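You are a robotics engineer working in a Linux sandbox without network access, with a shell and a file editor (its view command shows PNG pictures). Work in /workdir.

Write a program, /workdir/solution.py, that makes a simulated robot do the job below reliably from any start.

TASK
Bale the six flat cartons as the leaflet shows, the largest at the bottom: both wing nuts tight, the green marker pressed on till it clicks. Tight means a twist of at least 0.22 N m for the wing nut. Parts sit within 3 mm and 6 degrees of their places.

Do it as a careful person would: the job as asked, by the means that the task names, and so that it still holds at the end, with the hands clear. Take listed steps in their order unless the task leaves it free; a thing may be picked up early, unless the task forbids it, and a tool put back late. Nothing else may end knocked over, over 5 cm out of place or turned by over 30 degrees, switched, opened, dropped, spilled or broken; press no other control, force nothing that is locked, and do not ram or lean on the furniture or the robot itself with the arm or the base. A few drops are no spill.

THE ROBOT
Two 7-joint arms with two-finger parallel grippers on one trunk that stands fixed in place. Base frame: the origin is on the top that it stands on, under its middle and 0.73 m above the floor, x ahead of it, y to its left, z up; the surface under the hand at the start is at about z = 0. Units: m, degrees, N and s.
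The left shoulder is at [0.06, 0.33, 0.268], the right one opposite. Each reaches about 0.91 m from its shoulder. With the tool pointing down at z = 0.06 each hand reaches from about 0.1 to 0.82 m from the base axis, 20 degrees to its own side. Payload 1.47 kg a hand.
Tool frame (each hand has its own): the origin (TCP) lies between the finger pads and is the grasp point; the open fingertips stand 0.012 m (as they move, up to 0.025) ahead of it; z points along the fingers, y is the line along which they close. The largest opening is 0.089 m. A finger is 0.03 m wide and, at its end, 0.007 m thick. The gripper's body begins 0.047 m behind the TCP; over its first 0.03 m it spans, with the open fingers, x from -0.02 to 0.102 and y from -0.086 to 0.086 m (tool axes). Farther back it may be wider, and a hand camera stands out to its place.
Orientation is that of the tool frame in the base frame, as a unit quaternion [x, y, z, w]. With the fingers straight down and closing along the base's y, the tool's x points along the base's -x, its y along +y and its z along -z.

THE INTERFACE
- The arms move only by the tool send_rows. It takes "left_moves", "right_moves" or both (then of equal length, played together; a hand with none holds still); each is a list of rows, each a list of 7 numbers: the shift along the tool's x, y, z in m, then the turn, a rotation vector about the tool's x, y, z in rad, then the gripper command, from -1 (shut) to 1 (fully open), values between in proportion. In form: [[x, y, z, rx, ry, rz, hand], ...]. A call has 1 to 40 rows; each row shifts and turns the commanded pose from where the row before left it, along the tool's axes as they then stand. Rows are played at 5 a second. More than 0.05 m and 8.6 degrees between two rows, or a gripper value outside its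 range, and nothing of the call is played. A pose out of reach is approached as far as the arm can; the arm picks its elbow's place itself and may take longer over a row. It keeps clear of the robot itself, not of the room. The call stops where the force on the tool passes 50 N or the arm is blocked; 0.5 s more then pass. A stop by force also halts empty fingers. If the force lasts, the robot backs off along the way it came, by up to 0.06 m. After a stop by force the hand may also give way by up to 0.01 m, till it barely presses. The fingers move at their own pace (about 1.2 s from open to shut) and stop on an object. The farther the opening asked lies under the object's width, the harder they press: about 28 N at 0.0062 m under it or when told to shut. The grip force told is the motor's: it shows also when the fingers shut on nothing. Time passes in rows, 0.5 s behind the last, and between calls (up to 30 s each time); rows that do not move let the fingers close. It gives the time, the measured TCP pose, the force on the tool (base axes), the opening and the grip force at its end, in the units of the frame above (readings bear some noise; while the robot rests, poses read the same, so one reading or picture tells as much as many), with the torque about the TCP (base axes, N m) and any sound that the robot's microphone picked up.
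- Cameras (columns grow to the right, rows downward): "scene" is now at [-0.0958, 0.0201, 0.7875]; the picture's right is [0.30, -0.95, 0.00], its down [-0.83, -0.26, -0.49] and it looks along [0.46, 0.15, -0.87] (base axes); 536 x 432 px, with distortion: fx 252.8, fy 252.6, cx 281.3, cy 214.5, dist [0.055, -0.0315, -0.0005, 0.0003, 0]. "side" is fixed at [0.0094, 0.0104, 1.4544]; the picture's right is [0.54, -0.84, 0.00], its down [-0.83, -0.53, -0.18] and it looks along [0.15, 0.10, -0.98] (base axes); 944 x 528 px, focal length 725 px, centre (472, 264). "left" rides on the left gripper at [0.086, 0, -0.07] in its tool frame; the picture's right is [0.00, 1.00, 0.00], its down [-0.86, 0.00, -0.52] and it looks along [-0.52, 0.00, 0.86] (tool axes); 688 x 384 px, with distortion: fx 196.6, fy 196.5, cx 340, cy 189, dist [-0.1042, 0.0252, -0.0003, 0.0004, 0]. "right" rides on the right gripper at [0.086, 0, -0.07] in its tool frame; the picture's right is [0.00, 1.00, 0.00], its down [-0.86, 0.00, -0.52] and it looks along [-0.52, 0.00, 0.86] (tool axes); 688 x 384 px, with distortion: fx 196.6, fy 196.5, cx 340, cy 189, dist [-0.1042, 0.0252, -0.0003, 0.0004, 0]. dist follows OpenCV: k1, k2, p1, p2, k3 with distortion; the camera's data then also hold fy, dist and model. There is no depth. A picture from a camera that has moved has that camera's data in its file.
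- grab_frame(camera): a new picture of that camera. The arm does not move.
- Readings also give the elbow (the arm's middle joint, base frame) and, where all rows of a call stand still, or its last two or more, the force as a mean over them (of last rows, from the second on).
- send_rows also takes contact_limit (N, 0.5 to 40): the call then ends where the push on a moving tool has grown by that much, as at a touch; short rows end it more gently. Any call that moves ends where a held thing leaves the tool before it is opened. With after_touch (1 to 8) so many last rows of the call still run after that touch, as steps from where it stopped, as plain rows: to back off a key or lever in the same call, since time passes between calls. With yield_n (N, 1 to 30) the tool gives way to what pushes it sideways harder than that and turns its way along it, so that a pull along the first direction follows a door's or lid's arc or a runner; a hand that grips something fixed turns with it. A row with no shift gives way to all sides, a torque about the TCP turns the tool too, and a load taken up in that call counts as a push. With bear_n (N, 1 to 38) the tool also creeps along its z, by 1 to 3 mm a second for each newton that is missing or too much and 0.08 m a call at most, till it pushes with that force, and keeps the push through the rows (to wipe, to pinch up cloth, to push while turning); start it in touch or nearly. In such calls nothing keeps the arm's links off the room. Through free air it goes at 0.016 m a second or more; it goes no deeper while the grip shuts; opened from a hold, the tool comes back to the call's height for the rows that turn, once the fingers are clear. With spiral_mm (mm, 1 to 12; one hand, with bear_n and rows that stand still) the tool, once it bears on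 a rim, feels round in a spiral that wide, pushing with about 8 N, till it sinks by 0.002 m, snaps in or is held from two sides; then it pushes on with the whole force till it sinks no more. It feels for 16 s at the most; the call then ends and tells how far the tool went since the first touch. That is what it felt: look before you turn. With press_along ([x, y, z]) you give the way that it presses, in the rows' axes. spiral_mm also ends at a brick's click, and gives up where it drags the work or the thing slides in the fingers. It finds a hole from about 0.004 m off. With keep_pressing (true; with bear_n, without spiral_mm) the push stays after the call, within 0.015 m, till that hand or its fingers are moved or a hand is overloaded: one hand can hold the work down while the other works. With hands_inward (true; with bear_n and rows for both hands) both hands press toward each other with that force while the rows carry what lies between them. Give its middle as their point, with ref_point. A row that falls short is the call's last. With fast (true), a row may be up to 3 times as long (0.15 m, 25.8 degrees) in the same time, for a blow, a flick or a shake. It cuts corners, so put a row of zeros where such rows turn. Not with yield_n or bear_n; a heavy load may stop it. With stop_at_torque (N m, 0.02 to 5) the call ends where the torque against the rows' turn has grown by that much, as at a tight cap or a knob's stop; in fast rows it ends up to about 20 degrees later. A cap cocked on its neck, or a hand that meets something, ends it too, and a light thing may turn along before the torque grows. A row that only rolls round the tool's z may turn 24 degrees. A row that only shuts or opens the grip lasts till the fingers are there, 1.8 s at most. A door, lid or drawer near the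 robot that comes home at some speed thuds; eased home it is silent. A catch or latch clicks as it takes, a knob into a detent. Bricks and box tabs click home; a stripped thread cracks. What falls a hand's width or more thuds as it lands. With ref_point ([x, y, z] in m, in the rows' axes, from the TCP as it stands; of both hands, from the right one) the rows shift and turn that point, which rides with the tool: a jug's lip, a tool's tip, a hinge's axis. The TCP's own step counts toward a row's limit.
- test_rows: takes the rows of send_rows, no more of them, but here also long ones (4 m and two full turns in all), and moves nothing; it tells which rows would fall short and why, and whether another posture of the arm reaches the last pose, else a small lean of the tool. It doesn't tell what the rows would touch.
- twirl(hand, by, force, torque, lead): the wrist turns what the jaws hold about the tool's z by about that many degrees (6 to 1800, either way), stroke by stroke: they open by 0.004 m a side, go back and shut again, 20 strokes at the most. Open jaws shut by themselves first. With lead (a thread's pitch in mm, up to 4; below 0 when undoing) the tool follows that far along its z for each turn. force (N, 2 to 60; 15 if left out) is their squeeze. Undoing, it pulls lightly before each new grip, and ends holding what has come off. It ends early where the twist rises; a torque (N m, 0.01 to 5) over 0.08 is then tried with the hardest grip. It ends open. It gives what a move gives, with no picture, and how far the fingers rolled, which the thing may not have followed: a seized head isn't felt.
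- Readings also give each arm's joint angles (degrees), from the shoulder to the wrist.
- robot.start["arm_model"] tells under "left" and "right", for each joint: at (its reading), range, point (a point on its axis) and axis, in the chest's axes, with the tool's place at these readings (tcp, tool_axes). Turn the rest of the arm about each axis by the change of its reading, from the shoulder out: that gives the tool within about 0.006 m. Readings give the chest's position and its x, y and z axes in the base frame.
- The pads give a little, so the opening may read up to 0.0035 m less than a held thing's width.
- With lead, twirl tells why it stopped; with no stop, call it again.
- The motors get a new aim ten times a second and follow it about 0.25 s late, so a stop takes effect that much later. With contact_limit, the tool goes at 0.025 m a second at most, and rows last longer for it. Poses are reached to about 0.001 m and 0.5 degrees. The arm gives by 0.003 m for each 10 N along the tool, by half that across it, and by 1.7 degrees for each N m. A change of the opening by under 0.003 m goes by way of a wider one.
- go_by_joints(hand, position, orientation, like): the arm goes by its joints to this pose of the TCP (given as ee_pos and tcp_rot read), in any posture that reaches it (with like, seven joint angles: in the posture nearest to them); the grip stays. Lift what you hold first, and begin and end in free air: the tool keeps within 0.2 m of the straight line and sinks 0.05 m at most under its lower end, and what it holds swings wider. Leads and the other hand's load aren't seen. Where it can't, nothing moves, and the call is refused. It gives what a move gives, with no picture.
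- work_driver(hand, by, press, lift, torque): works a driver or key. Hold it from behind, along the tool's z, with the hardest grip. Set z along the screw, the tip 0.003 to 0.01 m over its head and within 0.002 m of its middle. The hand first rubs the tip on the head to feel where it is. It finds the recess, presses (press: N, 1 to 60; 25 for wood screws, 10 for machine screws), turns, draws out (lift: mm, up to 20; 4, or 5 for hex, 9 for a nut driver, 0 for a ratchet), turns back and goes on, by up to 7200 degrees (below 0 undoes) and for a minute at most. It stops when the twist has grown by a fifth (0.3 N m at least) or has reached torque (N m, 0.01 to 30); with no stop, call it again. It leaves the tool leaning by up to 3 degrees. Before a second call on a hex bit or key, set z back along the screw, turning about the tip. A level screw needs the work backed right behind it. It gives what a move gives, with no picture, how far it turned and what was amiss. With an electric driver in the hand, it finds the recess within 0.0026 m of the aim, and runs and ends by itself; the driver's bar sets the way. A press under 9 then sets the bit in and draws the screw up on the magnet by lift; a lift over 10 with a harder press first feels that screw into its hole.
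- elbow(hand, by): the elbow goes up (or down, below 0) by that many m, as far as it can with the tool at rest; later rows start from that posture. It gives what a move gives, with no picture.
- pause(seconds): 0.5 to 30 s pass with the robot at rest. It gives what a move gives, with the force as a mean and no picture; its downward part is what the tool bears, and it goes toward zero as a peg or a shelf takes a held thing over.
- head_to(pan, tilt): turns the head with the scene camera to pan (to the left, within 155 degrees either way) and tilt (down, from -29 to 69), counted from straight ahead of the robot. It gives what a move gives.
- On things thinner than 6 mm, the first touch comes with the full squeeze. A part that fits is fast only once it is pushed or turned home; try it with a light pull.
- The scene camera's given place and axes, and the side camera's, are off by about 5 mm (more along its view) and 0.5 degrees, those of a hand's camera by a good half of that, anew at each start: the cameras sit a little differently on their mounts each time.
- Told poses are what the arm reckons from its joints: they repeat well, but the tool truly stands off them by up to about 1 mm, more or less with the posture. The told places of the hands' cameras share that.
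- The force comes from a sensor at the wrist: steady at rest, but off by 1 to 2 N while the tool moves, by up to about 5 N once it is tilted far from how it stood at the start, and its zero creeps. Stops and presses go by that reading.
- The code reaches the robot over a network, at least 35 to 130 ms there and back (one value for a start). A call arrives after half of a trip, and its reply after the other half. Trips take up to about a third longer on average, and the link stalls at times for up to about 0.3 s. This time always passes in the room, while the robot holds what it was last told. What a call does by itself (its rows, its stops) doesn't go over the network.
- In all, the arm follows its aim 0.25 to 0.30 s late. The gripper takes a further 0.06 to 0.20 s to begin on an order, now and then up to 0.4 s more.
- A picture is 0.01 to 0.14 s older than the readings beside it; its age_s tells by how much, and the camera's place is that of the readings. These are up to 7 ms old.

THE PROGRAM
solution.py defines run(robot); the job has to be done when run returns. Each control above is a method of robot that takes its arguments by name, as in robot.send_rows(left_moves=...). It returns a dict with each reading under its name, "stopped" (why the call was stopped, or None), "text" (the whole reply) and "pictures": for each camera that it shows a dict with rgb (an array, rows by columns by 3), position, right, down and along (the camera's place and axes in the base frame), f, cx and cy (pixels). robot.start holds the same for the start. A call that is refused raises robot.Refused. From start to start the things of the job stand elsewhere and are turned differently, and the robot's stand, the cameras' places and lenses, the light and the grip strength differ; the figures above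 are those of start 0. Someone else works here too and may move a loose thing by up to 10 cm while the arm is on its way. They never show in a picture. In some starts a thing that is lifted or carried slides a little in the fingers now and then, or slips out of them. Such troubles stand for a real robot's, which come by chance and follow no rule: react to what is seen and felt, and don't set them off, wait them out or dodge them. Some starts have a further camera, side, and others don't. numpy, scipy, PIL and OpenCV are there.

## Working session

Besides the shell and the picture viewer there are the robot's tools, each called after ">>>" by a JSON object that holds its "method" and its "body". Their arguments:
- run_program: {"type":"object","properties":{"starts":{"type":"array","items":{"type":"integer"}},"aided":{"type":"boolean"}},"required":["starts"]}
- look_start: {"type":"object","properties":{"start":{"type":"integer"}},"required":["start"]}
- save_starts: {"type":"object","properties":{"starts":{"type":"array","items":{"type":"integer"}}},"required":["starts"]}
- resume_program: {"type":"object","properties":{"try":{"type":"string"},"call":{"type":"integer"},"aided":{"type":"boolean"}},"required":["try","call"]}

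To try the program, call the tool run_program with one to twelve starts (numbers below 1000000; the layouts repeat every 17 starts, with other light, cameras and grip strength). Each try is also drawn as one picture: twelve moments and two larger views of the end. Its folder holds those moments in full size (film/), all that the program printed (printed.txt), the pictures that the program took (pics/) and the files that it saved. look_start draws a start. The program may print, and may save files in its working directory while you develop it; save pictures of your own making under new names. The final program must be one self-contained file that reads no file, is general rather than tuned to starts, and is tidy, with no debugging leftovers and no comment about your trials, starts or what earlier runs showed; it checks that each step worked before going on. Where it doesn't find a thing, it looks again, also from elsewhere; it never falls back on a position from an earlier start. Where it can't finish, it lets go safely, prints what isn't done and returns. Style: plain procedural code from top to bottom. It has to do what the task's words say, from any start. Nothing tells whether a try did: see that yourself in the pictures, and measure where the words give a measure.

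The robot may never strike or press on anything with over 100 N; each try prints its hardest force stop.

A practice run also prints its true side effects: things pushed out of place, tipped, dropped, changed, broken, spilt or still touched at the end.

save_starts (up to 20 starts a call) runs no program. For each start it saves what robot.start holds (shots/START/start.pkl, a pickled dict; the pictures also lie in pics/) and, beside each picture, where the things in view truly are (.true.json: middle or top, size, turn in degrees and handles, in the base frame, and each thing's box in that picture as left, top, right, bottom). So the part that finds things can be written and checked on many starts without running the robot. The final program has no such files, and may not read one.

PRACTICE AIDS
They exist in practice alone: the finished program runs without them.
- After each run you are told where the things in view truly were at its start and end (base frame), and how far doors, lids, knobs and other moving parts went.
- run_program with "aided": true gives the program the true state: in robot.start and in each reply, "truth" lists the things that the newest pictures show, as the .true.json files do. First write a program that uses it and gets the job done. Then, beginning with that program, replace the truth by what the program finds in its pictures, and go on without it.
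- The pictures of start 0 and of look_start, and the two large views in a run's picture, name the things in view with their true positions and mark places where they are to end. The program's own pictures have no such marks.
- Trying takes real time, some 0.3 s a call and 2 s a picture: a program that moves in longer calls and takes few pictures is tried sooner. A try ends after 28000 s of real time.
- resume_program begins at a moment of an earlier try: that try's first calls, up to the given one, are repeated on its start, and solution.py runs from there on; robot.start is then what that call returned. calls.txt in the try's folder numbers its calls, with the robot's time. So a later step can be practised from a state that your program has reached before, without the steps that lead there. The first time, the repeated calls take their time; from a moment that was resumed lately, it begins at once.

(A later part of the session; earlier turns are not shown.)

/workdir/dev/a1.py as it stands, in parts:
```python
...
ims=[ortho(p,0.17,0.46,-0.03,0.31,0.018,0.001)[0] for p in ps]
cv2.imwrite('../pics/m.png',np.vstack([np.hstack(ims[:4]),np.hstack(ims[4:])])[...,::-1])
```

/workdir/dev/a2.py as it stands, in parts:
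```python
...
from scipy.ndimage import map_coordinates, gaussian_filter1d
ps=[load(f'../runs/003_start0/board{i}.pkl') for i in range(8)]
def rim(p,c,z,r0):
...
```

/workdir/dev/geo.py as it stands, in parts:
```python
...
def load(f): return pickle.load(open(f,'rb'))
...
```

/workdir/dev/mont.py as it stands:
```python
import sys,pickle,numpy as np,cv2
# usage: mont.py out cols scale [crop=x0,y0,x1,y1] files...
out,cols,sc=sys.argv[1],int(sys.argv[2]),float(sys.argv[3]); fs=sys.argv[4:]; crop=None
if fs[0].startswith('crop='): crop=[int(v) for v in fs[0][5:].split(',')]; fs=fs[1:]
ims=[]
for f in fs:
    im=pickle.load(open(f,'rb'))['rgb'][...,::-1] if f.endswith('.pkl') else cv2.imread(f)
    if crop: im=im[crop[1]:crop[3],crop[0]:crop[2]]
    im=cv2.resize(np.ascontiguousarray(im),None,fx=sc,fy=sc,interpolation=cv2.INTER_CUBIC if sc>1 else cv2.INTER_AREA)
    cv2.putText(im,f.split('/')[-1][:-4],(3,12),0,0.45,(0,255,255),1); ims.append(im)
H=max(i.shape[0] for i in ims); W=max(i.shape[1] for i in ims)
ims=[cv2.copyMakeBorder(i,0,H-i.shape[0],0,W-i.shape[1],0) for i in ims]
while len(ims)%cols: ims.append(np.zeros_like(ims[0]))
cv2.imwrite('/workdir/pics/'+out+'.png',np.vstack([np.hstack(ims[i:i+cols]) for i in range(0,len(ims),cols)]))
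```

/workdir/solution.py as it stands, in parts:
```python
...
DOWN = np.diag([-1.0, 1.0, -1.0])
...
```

```bash
cd /workdir
cd dev; cat > a3.py <<'EOF'
from geo import *
import sys
R='../runs/003_start0/'
def crop(n,x,y,s=40,k=5):
    p=load(R+n+'.pkl'); im=cv2.getRectSubPix(p['rgb'],(2*s+1,2*s+1),(x,y)); im=cv2.resize(im,None,fx=k,fy=k,interpolation=cv2.INTER_CUBIC)
    im=np.clip(im*1.5,0,255).astype(np.uint8)
    cv2.putText(im,f'{n} {x},{y}',(3,12),0,0.45,(255,255,0),1); return im
ims=[crop('part2',343,212),crop('part3',343,212),crop('part4',341,212),crop('part6',75,155),crop('part6',360,200),crop('part4',153,232),crop('part7',470,95),crop('part4',218,92)]
cv2.imwrite('../pics/m.png',np.vstack([np.hstack(ims[:4]),np.hstack(ims[4:])])[...,::-1])
EOF
python3 a3.py
```

```text
(no output)
```

View /workdir/pics/m.png

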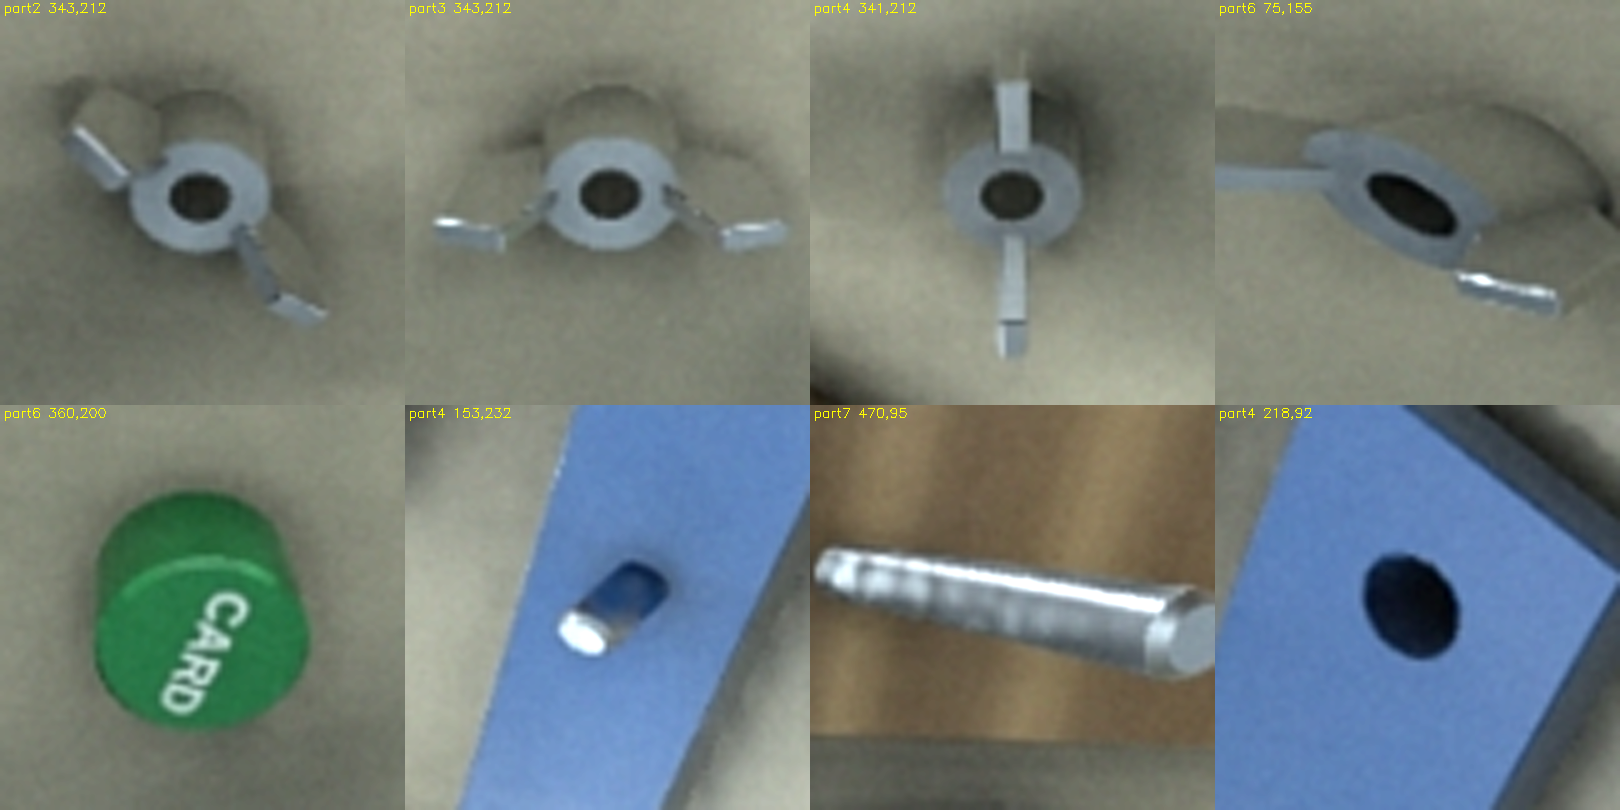

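```bash
cd /workdir; cat > dev/lib1.py <<'EOF'
import numpy as np, cv2, pickle
from scipy.spatial.transform import Rotation as Rot
np.set_printoptions(precision=4, suppress=True, linewidth=200)
DOWN = np.diag([-1.0, 1.0, -1.0])
UP = np.array([0, 0, 1.0])
S = {}
def rot(axis, deg):
    return Rot.from_euler(axis, deg, degrees=True).as_matrix()
def pose(hand):
    r = S['r']
    return np.array(r[hand + '_ee_pos']), Rot.from_quat(r[hand + '_tcp_rot']).as_matrix()
def init(robot):
    S['robot'] = robot; S['r'] = robot.start
    S['w'] = {h: (0.0 if robot.start[h+'_grasp_force']>5 else robot.start[h+'_opening']) for h in ('left','right')}
    S['c'] = {h: pose(h) for h in ('left','right')}
def reach(w):
    return 0.012 + np.sqrt(0.055**2 - (w / 2 - 0.0089)**2) - 0.0420
def gcmd(w): return float(np.clip(w / 0.0444 - 1, -1, 1))
def play(hand, path, quiet=False, **kw):
    while path:
        part, path = path[:40], path[40:]
        p0, R0 = S['c'][hand]; rows = []; start = p0
        for p, R, w in part:
            rows.append([float(v) for v in (*(R0.T @ (p - p0)), *Rot.from_matrix(R0.T @ R).as_rotvec(), gcmd(w))]); p0, R0 = p, R
        r = S['r'] = S['robot'].send_rows(**{hand + '_moves': rows}, **kw)
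        S['w'][hand] = w
        q, Q = pose(hand); e = q - p0; a = np.degrees(Rot.from_matrix(Q @ R0.T).as_rotvec())
        S['c'][hand] = (q if r['stopped'] or np.linalg.norm(e) > 0.0013 else p0, Q if np.linalg.norm(a) > 0.6 else R0)
        if r['stopped']: break
    if not quiet or r['stopped']:
        print(hand[0], q, 'e', (e * 1000).round(1), a.round(1), 'F', r[hand + '_contact_force'], 'w', r[hand+'_opening'], 'J', np.round(r[hand+'_joint angles']).astype(int), (r['stopped'] or '')[:70], r['clock'])
    return r
def line(p0, R0, p, R, w, step=0.04, turn=8.0):
    p = np.asarray(p, float); v = Rot.from_matrix(R0.T @ R).as_rotvec()
    n = int(max(1, np.ceil(np.linalg.norm(p - p0) / step), np.ceil(np.degrees(np.linalg.norm(v)) / turn)))
    return [(p0 + (p - p0) * i / n, R0 @ Rot.from_rotvec(v * i / n).as_matrix(), w) for i in range(1, n + 1)]
def move(hand, p, R=None, w=None, step=0.04, turn=8.0, **kw):
    p0, R0 = S['c'][hand]
    return play(hand, line(p0, R0, p, R0 if R is None else R, S['w'][hand] if w is None else w, step, turn), **kw)
def grip(hand, w):
    return play(hand, [(*S['c'][hand], w)])
def look(cam, tag=None):
    r = S['robot'].grab_frame(camera=cam)
    pic = r['pictures'][cam]
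    S['truth'] = r.get('truth')
    if tag:
        d = dict(pic); d['reply'] = {k: v for k, v in S['r'].items() if k not in ('pictures', 'arm_model')}; d['truth'] = r.get('truth')
        pickle.dump(d, open(f'{tag}.pkl', 'wb'))
    return pic
def things(name):
    t = S['truth']; t = t['things'] if isinstance(t, dict) else t
    return [x for x in t if name in x['name']]
def tr(name):
    for x in things(name): print('   T', x['name'], x['centre'], x['yaw'], x['tilt'], x['foot_top_z'])
def said(r):
    t = r['text']; print('  said:', [l for l in t.split('\n') if not l.startswith(('left', 'right', 'clock', 'chest', 'head'))])
EOF
cat > dev/e5.py <<'EOF'
B = np.array([0.3145, 0.1508])
def posts():
    move('left', [0.315, 0.50, 0.36], DOWN)
    for n, (src, d) in enumerate([((0.269, -0.111), (0.102, 0.06)), ((0.269, -0.159), (0.102, -0.06)), ((0.221, -0.111), (-0.1025, 0.06)), ((0.221, -0.159), (-0.1025, -0.06))]):
        move('right', [*src, 0.13], DOWN, w=0.035, quiet=True)
        move('right', [*src, 0.078], quiet=True)
        grip('right', 0)
        move('right', [*src, 0.18], quiet=True)
        h = B + d
        move('right', [*h, 0.18], quiet=True)
        move('right', [*h, 0.102], quiet=True)
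        r = move('right', [*h, 0.07], step=0.004, contact_limit=8)
        if pose('right')[0][2] > 0.085:
            r = play('right', [(*S['c']['right'], 0)] * 5, bear_n=10, spiral_mm=4); said(r)
        grip('right', 0.035)
        move('right', [*h, 0.18], quiet=True)
    move('right', [0.24, -0.12, 0.24], rot('z', 45) @ DOWN)
def tool(pitch):
    return rot('y', 90 - pitch) @ rot('z', -90) @ DOWN
def lay(n, y, top, H, zs):
    depth = 0.026; T = 0.007
    move('left', [0.315, y, 0.27], DOWN, w=0.03, quiet=True)
    move('left', [0.315, y, top + 0.025 - depth], quiet=True)
    grip('left', 0)
    move('left', [0.315, y, 0.19 + H], quiet=True)
    piv = np.array([B[0] - H / 2 + (0.002 if H > 0.17 else 0), B[1], zs])
    def place(al, pitch, w, s):
        R = tool(pitch); e = piv + H * np.array([np.cos(np.radians(al)), 0, np.sin(np.radians(al))])
        return e - R[:, 1] * w / 2 - R[:, 2] * (reach(w) - s), R
    p, R = place(50, 50, T, depth)
    move('left', p + [0.02, 0, 0.13], R)
    move('left', p + [0.008, 0, 0.02], R, quiet=True)
    look('right', f'held{n}'); tr('flat')
    move('left', p + [0, 0, 0.0005], R, step=0.005)
    path = []
    N = 16; a1 = np.degrees(np.arcsin(0.016 / H))
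    for k in range(1, N + 1):
        u = k / N; w = T + (0.08 - T) * min(1, u * 1.3)
        path.append((*place(50 + (a1 - 50) * u, 50 + 12 * min(1, u * 1.5), w, depth + (0.013 - depth) * u), w))
    play('left', path)
    look('right', f'low{n}')
    p, R = S['c']['left']
    move('left', p - R[:, 2] * 0.03, step=0.004); said(S['r'])
    move('left', [0.33, B[1] + 0.05, 0.27], tool(90), quiet=True)
    look('left', f'laid{n}'); tr('flat')
def run(robot):
    init(robot)
    posts()
    for n, (y, top, H) in enumerate([(0.451, 0.188, 0.18), (0.519, 0.188, 0.18), (0.39, 0.163, 0.155), (0.492, 0.163, 0.155), (0.356, 0.138, 0.13), (0.424, 0.138, 0.13)]):
        lay(n, y, top, H, 0.018 + 0.007 * n)
EOF
cat dev/lib1.py dev/e5.py > solution.py; echo "print('.'*10)" > /dev/null
```

```text
(no output)
```

>>> {"method": "run_program", "body": {"starts": [0], "aided": true}}

```text
start 0: the program crashed; ended at 92 s after 48 calls; force stops 0; side effects: bale flat1 is still touched; bale flat3 is still touched; picture: runs/006_start0/film.png
truly, at the start (base frame, m): guide post middle [0.221, -0.111, 0.043], turned 90.0 degrees; guide post middle [0.269, -0.111, 0.043], turned 90.0 degrees; guide post middle [0.221, -0.159, 0.043], turned 90.0 degrees; guide post middle [0.269, -0.159, 0.043], turned 90.0 degrees; large flat carton middle [0.315, 0.522, 0.098], turned 0.0 degrees; large flat carton middle [0.315, 0.454, 0.098], turned 0.0 degrees; medium flat carton middle [0.315, 0.492, 0.086], turned 0.0 degrees; medium flat carton middle [0.315, 0.39, 0.086], turned 0.0 degrees; small flat carton middle [0.315, 0.424, 0.073], turned 0.0 degrees; small flat carton middle [0.315, 0.356, 0.073], turned 0.0 degrees; press bar middle [0.239, -0.042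, 0.014], turned 5.0 degrees; wing nut middle [0.348, -0.128, 0.012], turned -134.0 degrees; wing nut middle [0.431, -0.255, 0.012], turned -138.0 degrees; bale marker middle [0.528, -0.097, 0.009], turned -40.0 degrees; leaflet middle [0.569, 0.198, 0.133], turned -95.0 degrees
truly, at the end (base frame, m): guide post middle [0.213, 0.21, 0.043], turned 105.0 degrees; guide post middle [0.417, 0.21, 0.043], turned 90.0 degrees; guide post middle [0.213, 0.09, 0.043], turned 90.0 degrees; guide post middle [0.417, 0.09, 0.043], turned 90.0 degrees; large flat carton middle [0.315, 0.522, 0.098], turned 0.0 degrees; large flat carton middle [0.302, 0.153, 0.178], turned -89.0 degrees; medium flat carton middle [0.315, 0.492, 0.086], turned 0.0 degrees; medium flat carton middle [0.315, 0.386, 0.085], turned 0.0 degrees; small flat carton middle [0.315, 0.424, 0.073], turned 0.0 degrees; small flat carton middle [0.315, 0.356, 0.073], turned 0.0 degrees; press bar middle [0.239, -0.042, 0.014], turned 5.0 degrees; wing nut middle [0.348, -0.128, 0.012], turned -134.0 degrees; wing nut middle [0.431, -0.255, 0.012], turned -138.0 degrees; bale marker middle [0.528, -0.097, 0.009], turned -40.0 degrees; leaflet middle [0.569, 0.198, 0.133], turned -95.0 degrees; green return box lid flap middle [0.33, -0.375, 0.002], turned to -0.0 degrees (shut 90.0, open 0.0)
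truly, parts that move: green return box lid flap turns from 90 (shut) to 0 (open) degrees: -0 at the start, -0 to -0 on the way, -0 at the end; green return box left lid wing turns from 90 (shut) to 0 (open) degrees: 0 at the start, 0 to 0 on the way, 0 at the end
.2] w 0.0161 J [  40  -33    9  174    8   39 -138]  68.7
r [0.2123 0.0904 0.0783] e [ 0.3 -0.4  8.3] [0.2 0.1 0.1] F [0.0, 0.3, 0.6] w 0.0161 J [  45   10   25  133   -7   38 -104] stopped in row 8 (right hand): the force on the tool changed by as muc 75.3
r [0.2123 0.0904 0.0782] e [ 0.   0.  -0.1] [0.2 0.1 0.1] F [-0.2, 0.2, -0.1] w 0.0343 J [  45   10   25  133   -7   38 -104]  76.5
r [ 0.2393 -0.1206  0.2397] e [-0.7 -0.6 -0.3] [ 0.  -0.1  0.1] F [-0.1, 0.1, -0.2] w 0.0348 J [  50  -40    0  149    0   71 -175]  79.6
l [0.3149 0.4519 0.1866] e [-0.1  0.9 -0.4] [0.7 0.2 0.1] F [-0.3, 2.8, 0.6] w 0.0072 J [  50  -76  -56  150  -54   94 -155]  84.3
l [0.3592 0.151  0.2869] e [ 0.5  0.2 -0.3] [-0.2  0.1 -0.2] F [0.6, -0.9, -1.1] w 0.0067 J [ 147  -92  -57   98  -38  130 -175]  89.1
l [0.3563 0.1516 0.2524] e [ 9.6  0.8 75.2] [-0.   0.  -0.1] F [0.7, -0.5, -0.4] w 0.0067 J [ 145  -96  -60  102  -42  129 -176] stopped in row 3 (left hand): the arm was blocked; the commanded pose  90.2
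   T large flat carton [0.315, 0.522, 0.098] 0.0 92 [0.008, 0.188]
   T large flat carton [0.299, 0.152, 0.185] -90.0 50 [0.113, 0.256]
   T medium flat carton [0.315, 0.492, 0.086] 0.0 90 [0.008, 0.163]
   T medium flat carton [0.315, 0.386, 0.085] 0.0 93 [0.008, 0.163]
   T small flat carton [0.315, 0.424, 0.073] 0.0 90 [0.008, 0.138]
   T small flat carton [0.315, 0.356, 0.073] 0.0 90 [0.008, 0.138]
l [0.3571 0.1539 0.2471] e [18.4  3.1 89.4] [ 0.  -1.2  0.5] F [0.5, -0.6, -0.2] w 0.0067 J [ 144  -98  -59  104  -43  129 -176] stopped in row 4 (left hand): the arm was blocked (forearm on somethin 91.6
Traceback (most recent call last):
  File "solution.py", line 106, in run
    lay(n, y, top, H, 0.018 + 0.007 * n)
    ~~~^^^^^^^^^^^^^^^^^^^^^^^^^^^^^^^^^
  File "solution.py", line 96, in lay
    play('left', path)
    ~~~~^^^^^^^^^^^^^^
  File "solution.py", line 25, in play
    r = S['r'] = S['robot'].send_rows(**{hand + '_moves': rows}, **kw)
                 ~~~~~~~~~~~~~~~~~~~~^^^^^^^^^^^^^^^^^^^^^^^^^^^^^^^^^
Refused: row 1 steps farther than a row can; nothing moved
```

```bash
cd /workdir; R=runs/006_start0; grep -n . $R/calls.txt | sed -n '36,50p' | tr '\n' ';'; ls $R/film; python3 dev/mont.py m 2 1.2 $R/film/11* $R/held0.pkl
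```

```text
36:36 75.3 s send_rows;37:37 76.5 s send_rows;38:38 77.7 s send_rows;39:39 79.6 s send_rows;40:40 81.7 s send_rows;41:41 82.9 s send_rows;42:42 84.3 s send_rows;43:43 85.9 s send_rows;44:44 89.1 s send_rows;45:45 90.2 s send_rows;46:46 90.2 s grab_frame;47:47 91.6 s send_rows;00_0s.png
01_5s.png
02_17s.png
03_23s.png
04_30s.png
05_36s.png
06_61s.png
07_66s.png
08_72s.png
09_78s.png
10_89s.png
11_92s.png
```

View /workdir/pics/m.png

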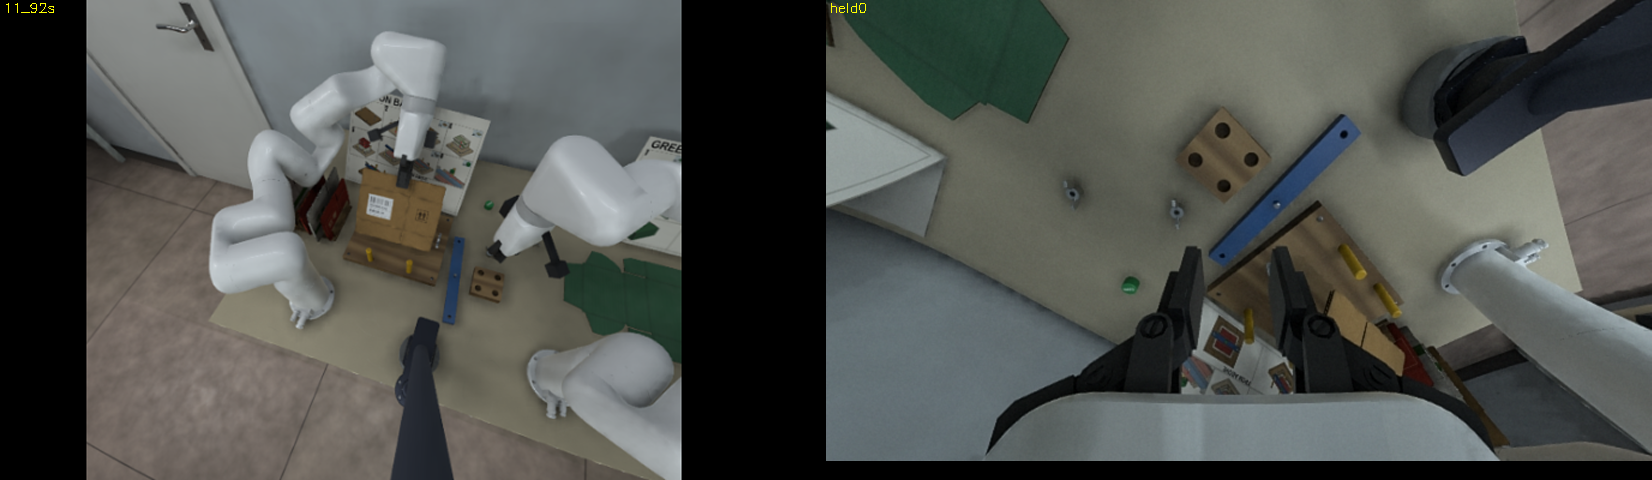

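```bash
cd /workdir
cat > dev/kin.py <<'EOF'
import numpy as np, pickle
from scipy.spatial.transform import Rotation as Rot
from scipy.optimize import least_squares
np.set_printoptions(precision=3, suppress=True, linewidth=200)
M=pickle.load(open('/workdir/shots/0/start.pkl','rb'))['arm_model']
DOWN=np.diag([-1.,1,-1])
def rot(a,d): return Rot.from_euler(a,d,degrees=True).as_matrix()
def fk(h,q):
    m=M[h]; R=np.eye(3); t=np.array([0,0,0.268]); pts=[]
    for i in range(7):
        p=np.array(m['point'][i]); pts.append(R@p+t)
        Q=Rot.from_rotvec(np.array(m['axis'][i])*np.radians(q[i]-m['at'][i])).as_matrix()
        t=t+R@(p-Q@p); R=R@Q
    return R@np.array(m['tcp'])+t,R@np.array(m['tool_axes']).T,np.array(pts)
def ik(h,p,R,q0=None,j3=0):
    s=1 if h=='right' else -1
    j1=s*np.degrees(np.arctan2(p[1]+s*0.33,p[0]-0.06))
    yaw=np.degrees(np.arctan2(-R[1,0],-R[0,0]))
    if q0 is None: q0=[j1,0,0,130,0,50,(j1-s*yaw)%360-180]
    def f(q):
        a,A,_=fk(h,q); return np.r_[(a-p)*100,Rot.from_matrix(A@R.T).as_rotvec()*20,(q[2]-j3)*0.002]
    r=least_squares(f,q0,bounds=np.array(M[h]['range']).T+[[-20],[20]])
    return r.x,np.abs(r.fun[:6]).max()/100,fk(h,r.x)[2]
if __name__=='__main__':
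    print(fk('left',[0]*7)); 
    for yaw in (90,-90):
      for yb in (0.05,0.15,0.3):
        for p,pitch in (((0.34,yb,0.29),50),((0.34,yb,0.16),50),((0.36,yb,0.06),62)):
            q,e,pts=ik('left',np.array(p),rot('y',90-pitch)@rot('z',yaw)@DOWN); print(yaw,p,pitch,q.round(),round(e,4),'elb',pts[3],'wr',pts[4])
    for y in (0.256,0.42,0.67):
        for z in (0.14,0.37):
            q,e,pts=ik('left',np.array([0.315,y,z]),rot('z',180)@DOWN); print(y,z,q.round(),round(e,4),'elb',pts[3],'wr',pts[4])
    for p in ((0.221,-0.259,0.078),(0.171,-0.159,0.078),(0.159,-0.205,0.027),(0.209,-0.278,0.027),(0.417,0.36,0.078),(0.315,0.42,0.1),(0.645,-0.139,0.027),(0.108,0.113,0.027)):
        q,e,pts=ik('right',np.array(p),rot('z',-90)@DOWN); print(p,q.round(),round(e,4),'elb',pts[3],'wr',pts[4])
EOF
python3 dev/kin.py
```

```text
(array([-0.041,  0.33 ,  1.15 ]), array([[-1.,  0., -0.],
       [-0., -1., -0.],
       [-0., -0.,  1.]]), array([[ 0.06 ,  0.33 ,  0.268],
       [ 0.06 ,  0.33 ,  0.268],
       [ 0.06 ,  0.33 ,  0.561],
       [ 0.113,  0.33 ,  0.561],
       [ 0.035,  0.33 ,  0.904],
       [ 0.035,  0.33 ,  0.904],
       [-0.041,  0.33 ,  1.001]]))
90 (0.34, 0.05, 0.29) 50 [ 32.  11.  -0.  96.  21. 108. -58.] 0.0 elb [0.151 0.274 0.546] wr [0.449 0.09  0.521]
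90 (0.34, 0.05, 0.16) 50 [ 33.  17.  -0. 109.  20.  89. -64.] 0.0 elb [0.175 0.257 0.533] wr [0.446 0.083 0.393]
90 (0.36, 0.05, 0.06) 62 [ 35.  21.  -0. 119.  17.  65. -66.] 0.0 elb [0.186 0.242 0.523] wr [0.415 0.081 0.31 ]
90 (0.34, 0.15, 0.29) 50 [ 22.   2.  -0. 106.  14. 109. -68.] 0.0 elb [0.119 0.306 0.559] wr [0.445 0.178 0.524]
90 (0.34, 0.15, 0.16) 50 [ 22.   9.  -0. 120.  14.  89. -73.] 0.0 elb [0.151 0.293 0.549] wr [0.443 0.173 0.396]
90 (0.36, 0.15, 0.06) 62 [ 24.  13.  -0. 130.  13.  63. -74.] 0.0 elb [0.169 0.281 0.541] wr [0.411 0.171 0.312]
90 (0.34, 0.3, 0.29) 50 [  4.  -4.  -0. 113.   3. 111. -86.] 0.0 elb [0.092 0.328 0.564] wr [0.441 0.305 0.528]
90 (0.34, 0.3, 0.16) 50 [  4.   3.  -0. 127.   3.  90. -87.] 0.0 elb [0.129 0.325 0.558] wr [0.44  0.304 0.398]
90 (0.36, 0.3, 0.06) 62 [  4.   8.  -0. 138.   2.  63. -87.] 0.0 elb [0.151 0.323 0.551] wr [0.409 0.304 0.314]
-90 (0.34, 0.05, 0.29) 50 [ 32.  11.  -0.  96.  21. 108. 122.] 0.0 elb [0.151 0.274 0.546] wr [0.449 0.09  0.521]
-90 (0.34, 0.05, 0.16) 50 [ 33.  17.  -0. 109.  20.  89. 116.] 0.0 elb [0.175 0.257 0.533] wr [0.446 0.083 0.393]
-90 (0.36, 0.05, 0.06) 62 [ 35.  21.  -0. 119.  17.  65. 114.] 0.0 elb [0.186 0.242 0.523] wr [0.415 0.081 0.31 ]
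-90 (0.34, 0.15, 0.29) 50 [ 22.   2.  -0. 106.  14. 109. 112.] 0.0 elb [0.119 0.306 0.559] wr [0.444 0.178 0.524]
-90 (0.34, 0.15, 0.16) 50 [ 22.   9.  -0. 120.  14.  89. 107.] 0.0 elb [0.151 0.293 0.549] wr [0.443 0.173 0.396]
-90 (0.36, 0.15, 0.06) 62 [ 24.  13.  -0. 130.  13.  63. 106.] 0.0 elb [0.169 0.281 0.541] wr [0.411 0.171 0.312]
-90 (0.34, 0.3, 0.29) 50 [  4.  -4.  -0. 113.   3. 111.  94.] 0.0 elb [0.092 0.328 0.564] wr [0.441 0.305 0.528]
-90 (0.34, 0.3, 0.16) 50 [  4.   3.  -0. 127.   3.  90.  93.] 0.0 elb [0.129 0.325 0.558] wr [0.44  0.304 0.398]
-90 (0.36, 0.3, 0.06) 62 [  4.   8.  -0. 138.   2.  63.  93.] 0.0 elb [0.151 0.323 0.551] wr [0.409 0.304 0.314]
0.256 0.14 [ 16. -36.  -0. 164.  -0.  52.  16.] 0.0 elb [-0.063  0.366  0.537] wr [0.242 0.277 0.387]
0.256 0.37 [ 16. -40.   0. 128.  -0.  92.  16.] 0.0 elb [-0.084  0.372  0.525] wr [0.242 0.277 0.617]
0.42 0.14 [-19. -34.  -0. 163.  -0.  51. -19.] 0.0 elb [-0.055  0.289  0.54 ] wr [0.243 0.395 0.387]
0.42 0.37 [-19. -39.   0. 127.  -0.  92. -19.] 0.0 elb [-0.077  0.282  0.528] wr [0.243 0.395 0.617]
0.67 0.14 [-53.  -1.  -0. 134.  -0.  47. -53.] 0.0 elb [0.087 0.366 0.562] wr [0.269 0.609 0.387]
0.67 0.37 [-53. -10.   0. 104.  -0.  86. -53.] 0.0 elb [0.061 0.331 0.566] wr [0.269 0.609 0.617]
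(0.221, -0.259, 0.078) [ 24. -58.   0. 185.   0.  53. -66.] 0.0 elb [-0.142 -0.419  0.467] wr [ 0.151 -0.29   0.325]
(0.171, -0.159, 0.078) [ 57. -45.   0. 180.   0.  45. -33.] 0.0 elb [-0.032 -0.471  0.514] wr [ 0.13  -0.223  0.325]
(0.159, -0.205, 0.027) [ 52. -48.   0. 191.   0.  36. -38.] 0.0 elb [-0.053 -0.473  0.503] wr [ 0.112 -0.265  0.274]
(0.209, -0.278, 0.027) [ 19. -49.   0. 192.   0.  37. -71.] 0.0 elb [-0.117 -0.392  0.499] wr [ 0.137 -0.303  0.274]
(0.417, 0.36, 0.078) [ 63.  76.  -0.  23.   0.  74. -27.] 0.0234 elb [ 0.196 -0.066  0.288] wr [0.357 0.245 0.311]
(0.315, 0.42, 0.1) [ 71.  75.  -0.  23.   0.  73. -19.] 0.0327 elb [ 0.155 -0.049  0.295] wr [0.268 0.282 0.327]
(0.645, -0.139, 0.027) [ 18.  42.  -0.  91.  -0.  47. -72.] 0.0 elb [ 0.284 -0.257  0.45 ] wr [ 0.573 -0.163  0.274]
(0.108, 0.113, 0.027) [ 84.  17.  -0. 134.   0.  29.  -6.] 0.0 elb [ 0.074 -0.197  0.534] wr [0.1   0.038 0.274]
```

```bash
cd /workdir
cat >> dev/lib1.py <<'EOF'
def jump(hand, p, R, like):
    r = S['r'] = S['robot'].go_by_joints(hand=hand, position=[float(v) for v in p], orientation=[float(v) for v in Rot.from_matrix(R).as_quat()], like=[float(v) for v in like])
    S['c'][hand] = pose(hand)
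    print('jump', pose(hand)[0], r[hand + '_joint angles'], r['stopped'], r['clock'])
EOF
python3 - <<'EOF'
s=open('/workdir/dev/e5.py').read()
s=s.replace("B = np.array([0.3145, 0.1508])","B = np.array([0.315, 0.150])")
s=s.replace("rot('z', -90) @ DOWN","rot('z', 90) @ DOWN").replace("[0.315, y, 0.27], DOWN","[0.315, y, 0.27], rot('z', 180) @ DOWN")
s=s.replace("    posts()\n    for","    move('right', [0.30, -0.12, 0.26], rot('x', 25) @ rot('z', -270) @ DOWN, quiet=True) if 0 else jump('right', [0.30, -0.10, 0.27], rot('x', 15) @ rot('z', 90) @ DOWN, [45,-30,0,130,0,70,135])\n    grip('right', 0.089)\n    jump('left', [0.315, 0.45, 0.36], rot('z', 180) @ DOWN, [-25,-35,0,127,0,90,-25])\n    for")
s=s.replace("def tr(name)","def tr(name)")
s=s.replace("; tr('flat')","; trb()")
s+='''
def trb():
    for x in things('flat'):
        if x['centre'][1] < 0.3: print('   T', x['name'][:5], x['centre'], x['yaw'], x['tilt'])
'''
open('/workdir/dev/e6.py','w').write(s)
EOF
cat dev/lib1.py dev/e6.py > solution.py
```

```text
(no output)
```

>>> {"method": "resume_program", "body": {"try": "006_start0", "call": 39, "aided": true}}

```text
start 0: the program ran to its end; ended at 223 s after 81 calls; force stops 0; side effects: none; picture: runs/007_start0/film.png
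truly, at the start (base frame, m): guide post middle [0.221, -0.111, 0.043], turned 90.0 degrees; guide post middle [0.269, -0.111, 0.043], turned 90.0 degrees; guide post middle [0.221, -0.159, 0.043], turned 90.0 degrees; guide post middle [0.269, -0.159, 0.043], turned 90.0 degrees; large flat carton middle [0.315, 0.522, 0.098], turned 0.0 degrees; large flat carton middle [0.315, 0.454, 0.098], turned 0.0 degrees; medium flat carton middle [0.315, 0.492, 0.086], turned 0.0 degrees; medium flat carton middle [0.315, 0.39, 0.086], turned 0.0 degrees; small flat carton middle [0.315, 0.424, 0.073], turned 0.0 degrees; small flat carton middle [0.315, 0.356, 0.073], turned 0.0 degrees; press bar middle [0.239, -0.042, 0.014], turned 5.0 degrees; wing nut middle [0.348, -0.128, 0.012], turned -134.0 degrees; wing nut middle [0.431, -0.255, 0.012], turned -138.0 degrees; bale marker middle [0.528, -0.097, 0.009], turned -40.0 degrees; leaflet middle [0.569, 0.198, 0.133], turned -95.0 degrees
truly, at the end (base frame, m): guide post middle [0.213, 0.21, 0.043], turned 104.0 degrees; guide post middle [0.417, 0.21, 0.043], turned 90.0 degrees; guide post middle [0.213, 0.09, 0.043], turned 90.0 degrees; guide post middle [0.417, 0.09, 0.043], turned 90.0 degrees; large flat carton middle [0.313, 0.149, 0.031], turned -90.0 degrees; large flat carton middle [0.311, 0.149, 0.024], turned -90.0 degrees; medium flat carton middle [0.311, 0.148, 0.044], turned -90.0 degrees; medium flat carton middle [0.305, 0.148, 0.037], turned -90.0 degrees; small flat carton middle [0.313, 0.15, 0.058], turned -90.0 degrees; small flat carton middle [0.308, 0.15, 0.051], turned -90.0 degrees; press bar middle [0.239, -0.042, 0.014], turned 5.0 degrees; wing nut middle [0.348, -0.128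, 0.012], turned -134.0 degrees; wing nut middle [0.431, -0.255, 0.012], turned -138.0 degrees; bale marker middle [0.528, -0.097, 0.009], turned -40.0 degrees; leaflet middle [0.624, 0.199, 0.133], turned -89.0 degrees; green return box lid flap middle [0.33, -0.375, 0.002], turned to -0.0 degrees (shut 90.0, open 0.0)
truly, parts that move: green return box lid flap turns from 90 (shut) to 0 (open) degrees: -0 at the start, -0 to -0 on the way, -0 at the end; green return box left lid wing turns from 90 (shut) to 0 (open) degrees: 0 at the start, 0 to 0 on the way, 0 at the end; green return box lid turns from 90 (shut) to 0 (open) degrees: -0 at the start, -0 to -0 on the way, -0 at the end
5
l [0.4408 0.1504 0.0619] e [-0.1  0.9 -3.4] [-0.2 -0.6  0.2] F [0.3, -0.6, -0.2] w 0.0799 J [ -1  27  24 112   0  69 -68]  176.8
  said: []
   T large [0.313, 0.149, 0.031] -90.0 0
   T large [0.311, 0.149, 0.024] -90.0 0
   T mediu [0.31, 0.149, 0.044] -90.0 0
   T mediu [0.305, 0.148, 0.038] -90.0 0
l [0.3158 0.356  0.1366] e [ 0.8  0.  -0.4] [-0.  -0.1 -0. ] F [0.2, 0.3, 0.3] w 0.0067 J [-30 -41  26 165  20  55 -22]  184.7
l [0.3561 0.1498 0.2727] e [ 0.7 -0.2  0.3] [ 0.1 -0.3  0.3] F [0.6, -0.6, -0.4] w 0.0067 J [ -7   6  29 105  12 106 -67]  189.5
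   T large [0.313, 0.149, 0.031] -90.0 0
   T large [0.311, 0.149, 0.024] -90.0 0
   T mediu [0.31, 0.149, 0.044] -90.0 0
   T mediu [0.305, 0.148, 0.038] -90.0 0
   T small [0.303, 0.151, 0.113] -90.0 50
l [0.3399 0.1498 0.1464] e [ 4.5 -0.2  3.5] [-0.1  0.5 -0. ] F [3.2, -0.5, 8.0] w 0.0072 J [ -5  12  29 120  10  86 -69]  192.4
l [0.4133 0.1503 0.0461] e [-2.1  0.3  0.8] [ 0.2  0.5 -0. ] F [-2.1, 0.4, 10.8] w 0.0821 J [ -4  26  27 119  -1  65 -66]  196.2
l [0.4271 0.1504 0.0692] e [-0.3  0.1 -3.4] [ 0.1 -0.3  0.1] F [0.6, 0.0, -0.4] w 0.0797 J [ -4  24  27 116   0  68 -66]  198.5
  said: []
   T large [0.313, 0.149, 0.031] -90.0 0
   T large [0.311, 0.149, 0.024] -90.0 0
   T mediu [0.311, 0.149, 0.044] -90.0 0
   T mediu [0.305, 0.148, 0.037] -90.0 0
   T small [0.308, 0.151, 0.051] -90.0 0
l [0.3149 0.4248 0.1371] e [-0.1  0.8  0.1] [-0.2 -0.1  0.2] F [0.3, 0.2, 0.4] w 0.0067 J [-38 -35  18 163  13  52 -31]  206.5
l [0.3558 0.1501 0.2794] e [0.4 0.1 0. ] [-0.   0.1  0.1] F [0.3, -0.4, -1.1] w 0.0067 J [ -8   6  31 104  12 108 -67]  211.3
   T large [0.313, 0.149, 0.031] -90.0 0
   T large [0.311, 0.149, 0.024] -90.0 0
   T mediu [0.311, 0.149, 0.044] -90.0 0
   T mediu [0.305, 0.148, 0.037] -90.0 0
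   T small [0.302, 0.15, 0.12] -90.0 50
   T small [0.308, 0.151, 0.051] -90.0 0
l [0.3387 0.1503 0.1531] e [3.3 0.3 3.2] [-0.1  0.6  0.2] F [3.1, 0.1, 8.1] w 0.0072 J [ -7  11  30 120  10  88 -69]  214.2
l [0.4154 0.1504 0.0536] e [-0.   0.4  1.3] [ 0.2 -0.2 -0. ] F [-2.0, 0.2, 9.4] w 0.0816 J [ -6  25  30 119  -2  65 -65]  218.0
l [0.4283 0.1499 0.0774] e [-1.2 -0.5 -2.7] [ 0.1 -0.8  0.2] F [0.1, 0.1, -0.2] w 0.0797 J [ -7  24  30 116  -1  69 -66]  220.3
  said: []
   T large [0.313, 0.149, 0.031] -90.0 0
   T large [0.311, 0.149, 0.024] -90.0 0
   T mediu [0.311, 0.148, 0.044] -90.0 0
   T mediu [0.305, 0.148, 0.037] -90.0 0
   T small [0.313, 0.15, 0.058] -90.0 0
   T small [0.308, 0.15, 0.051] -90.0 0
```

```bash
cd /workdir; R=runs/007_start0; grep -v "   T" $R/printed.txt | head -22 | cut -c1-150;  python3 dev/mont.py m 3 0.9 $R/{held0,low0,laid0,held2,low2,laid2,held5,low5,laid5}.pkl
```

```text
jump [ 0.3005 -0.0999  0.2703] [36.5, -36.5, -0.3, 145.2, 13.5, 63.0, 120.8] None 86.2
r [ 0.3003 -0.0999  0.2701] e [-0.2  0.  -0.2] [-0.  -0.1 -0.3] F [0.0, 0.2, -0.2] w 0.0888 J [ 36 -37   0 145  14  63 121]  87.8
jump [0.3155 0.4495 0.3598] [-23.9, -37.6, -0.8, 128.1, -0.4, 89.5, -24.5] None 91.3
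l [0.3142 0.4526 0.1877] e [-0.4  0.4 -0.3] [ 0.6 -0.3  0. ] F [0.4, 2.2, -0.1] w 0.0072 J [-24 -36  -2 156  -2  60 -24]  96.2
l [0.3654 0.1507 0.2816] e [ 0.8  0.7 -1.1] [ 0.1 -0.1  0. ] F [0.2, -0.6, -0.7] w 0.0067 J [  7   7  14 102  13 109 -68]  101.2
l [0.3465 0.1508 0.1557] e [1.9 0.8 2.5] [-0.1  0.9  0.2] F [2.2, 0.2, 6.0] w 0.0072 J [  8  11  15 118  12  89 -71]  104.1
l [0.4476 0.1494 0.0232] e [ 4.9 -0.6  5.9] [ 0.1 -2.5 -0.2] F [-1.4, 1.1, 16.5] w 0.0828 J [ 10  29  12 114   3  62 -71]  107.9
l [0.4573 0.1502 0.0437] e [-3.2  0.9 -6.6] [ 0.1  1.6 -0.1] F [0.4, -0.5, -0.3] w 0.0804 J [  9  29  12 110   3  67 -71]  110.2
  said: []
l [0.3141 0.5193 0.1857] e [-0.1  0.9 -0.1] [ 0.7 -0.   0.1] F [0.3, 3.3, 0.1] w 0.0072 J [-30 -28  -6 151  -4  57 -33]  118.0
l [0.3649 0.1504 0.2888] e [ 0.3  0.4 -0.9] [ 0.2 -0.2 -0.1] F [0.3, 0.0, -0.7] w 0.0067 J [  4   7  17 101  12 110 -68]  122.8
l [0.3477 0.1504 0.164 ] e [3.1 0.4 3.8] [ 0.2  0.7 -0.1] F [4.3, 0.1, 9.0] w 0.0077 J [  5  11  18 117  12  90 -70]  125.6
l [0.4442 0.1504 0.0275] e [1.5 0.4 3.2] [ 0.  -0.8  0. ] F [0.7, 1.2, 12.7] w 0.0835 J [  5  30  17 113   2  64 -70]  129.4
l [0.4553 0.1503 0.0488] e [-2.6 -0.1 -5.4] [-0.  -0.  -0.1] F [0.5, 0.1, 0.0] w 0.0804 J [  5  29  17 110   2  68 -70]  131.7
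  said: []
l [0.3143 0.3897 0.1627] e [-0.7 -0.3  0.7] [-0.1  0.1  0.2] F [0.3, 0.2, 0.0] w 0.0067 J [-26 -40  13 162  10  58 -21]  139.8
l [0.3587 0.149  0.2778] e [-0.3 -1.   0.3] [ 0.  -0.1  0.3] F [0.0, -0.8, -0.3] w 0.0067 J [  0   6  22 104  13 108 -67]  144.6
l [0.3423 0.1495 0.1521] e [ 3.3 -0.5  4.1] [0.  0.5 0.3] F [5.0, -0.2, 9.1] w 0.0072 J [  1  11  22 120  11  88 -70]  147.5
l [0.424  0.1499 0.0325] e [-4.1 -0.1  1.2] [ 0.1  0.7 -0.2] F [-4.8, 1.3, 14.8] w 0.0833 J [  3  28  19 116   2  64 -69]  151.3
l [0.4385 0.1503 0.0536] e [ 0.1  0.5 -5.2] [ 0.2 -0.8  0.4] F [0.2, -0.7, -0.1] w 0.0799 J [  3  27  19 113   2  68 -69]  153.6
  said: []
l [0.3146 0.491  0.162 ] e [-0.4 -1.   0. ] [-0.2  0.1  0. ] F [0.0, -0.2, -0.2] w 0.0067 J [-36 -29   3 155   2  54 -34]  163.0
```

View /workdir/pics/m.png

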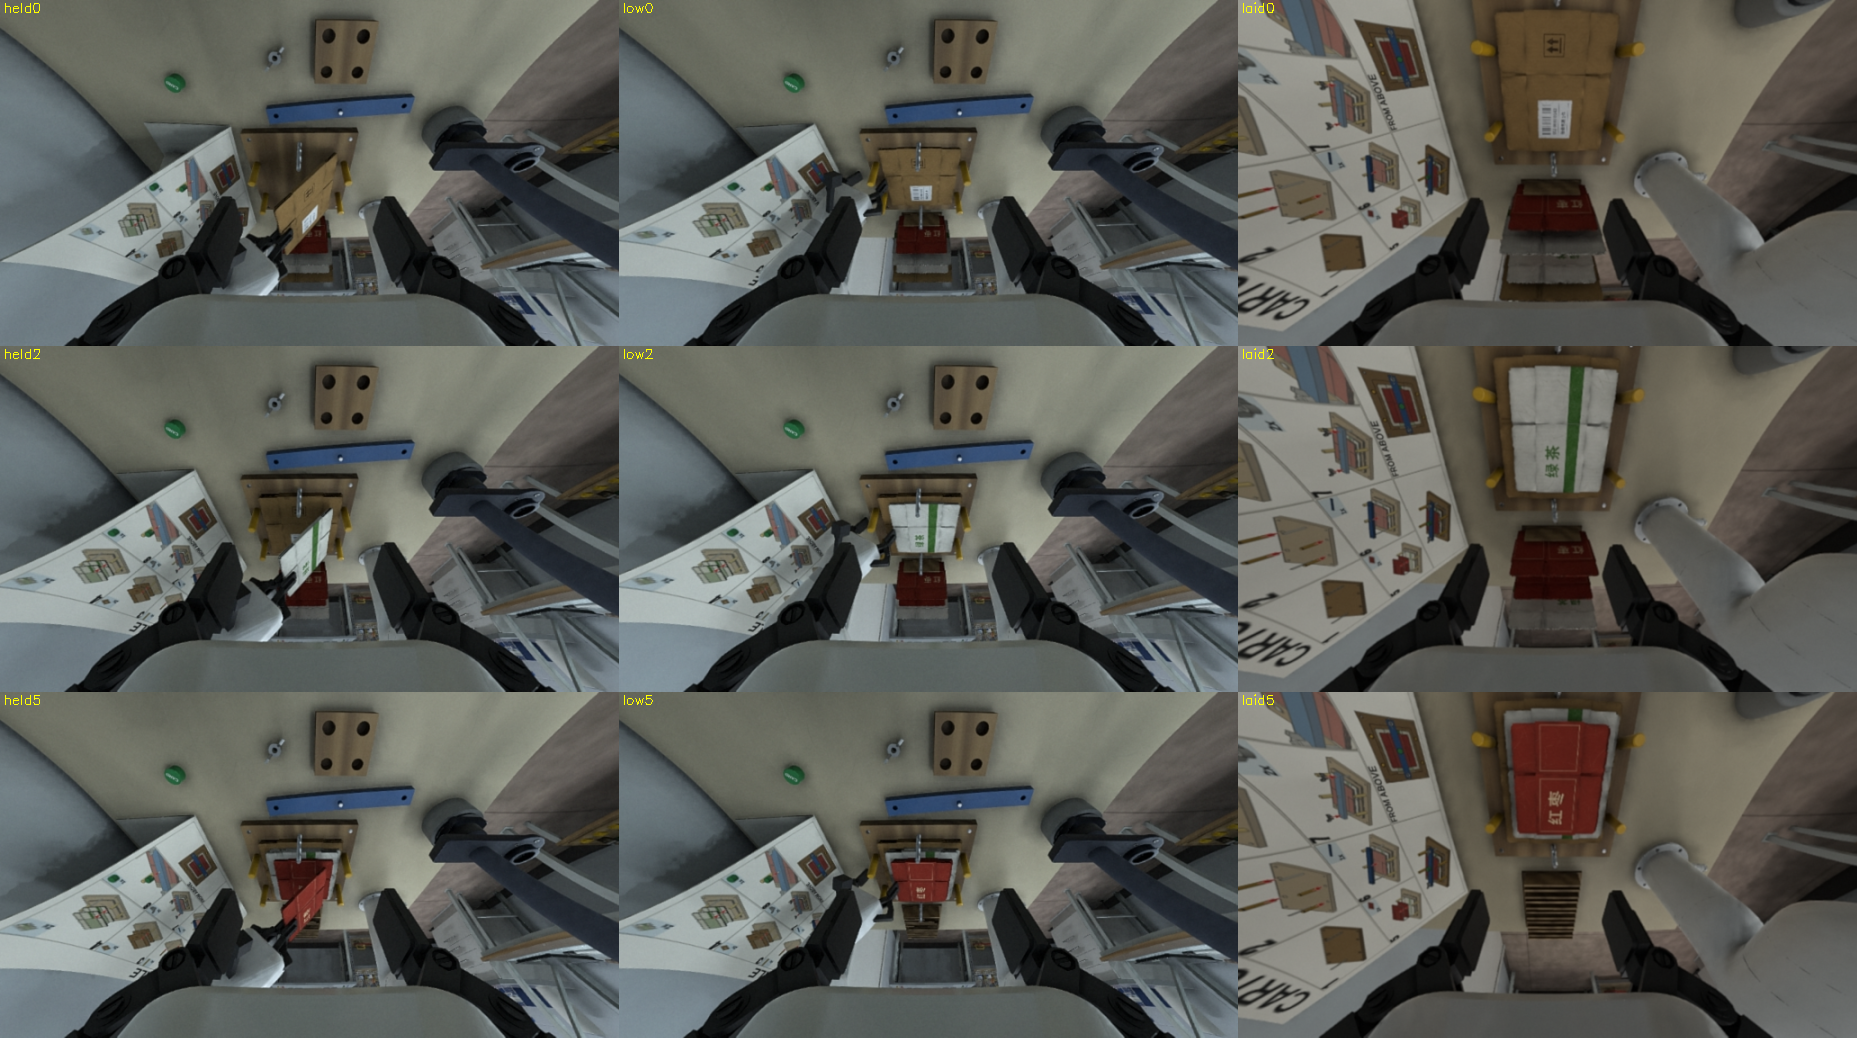

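```bash
cd /workdir; sed -i 's/return e - R\[:, 1\] \* w \/ 2/return e + R[:, 1] * w \/ 2/; s/0.018 + 0.007 \* n/0.020 + 0.0068 * n/' dev/e6.py
python3 - <<'EOF'
s=open('/workdir/dev/e6.py').read()
s=s.replace("look('right', f'held{n}'); trb()","look('right', f'held{n}')").replace("if x['centre'][1] < 0.3: print('   T', x['name'][:5], x['centre'], x['yaw'], x['tilt'])","if x['centre'][1] < 0.3: print(' T', x['name'][:1], x['centre'], x['yaw'], x['tilt'], end='')\n    print()")
s=s.replace("; said(S['r'])","").replace("move('left', p + [0.02, 0, 0.13], R)","move('left', p + [0.02, 0, 0.13], R, quiet=True)")
open('/workdir/dev/e6.py','w').write(s)
EOF
cat dev/lib1.py dev/e6.py > solution.py
```

```text
(no output)
```

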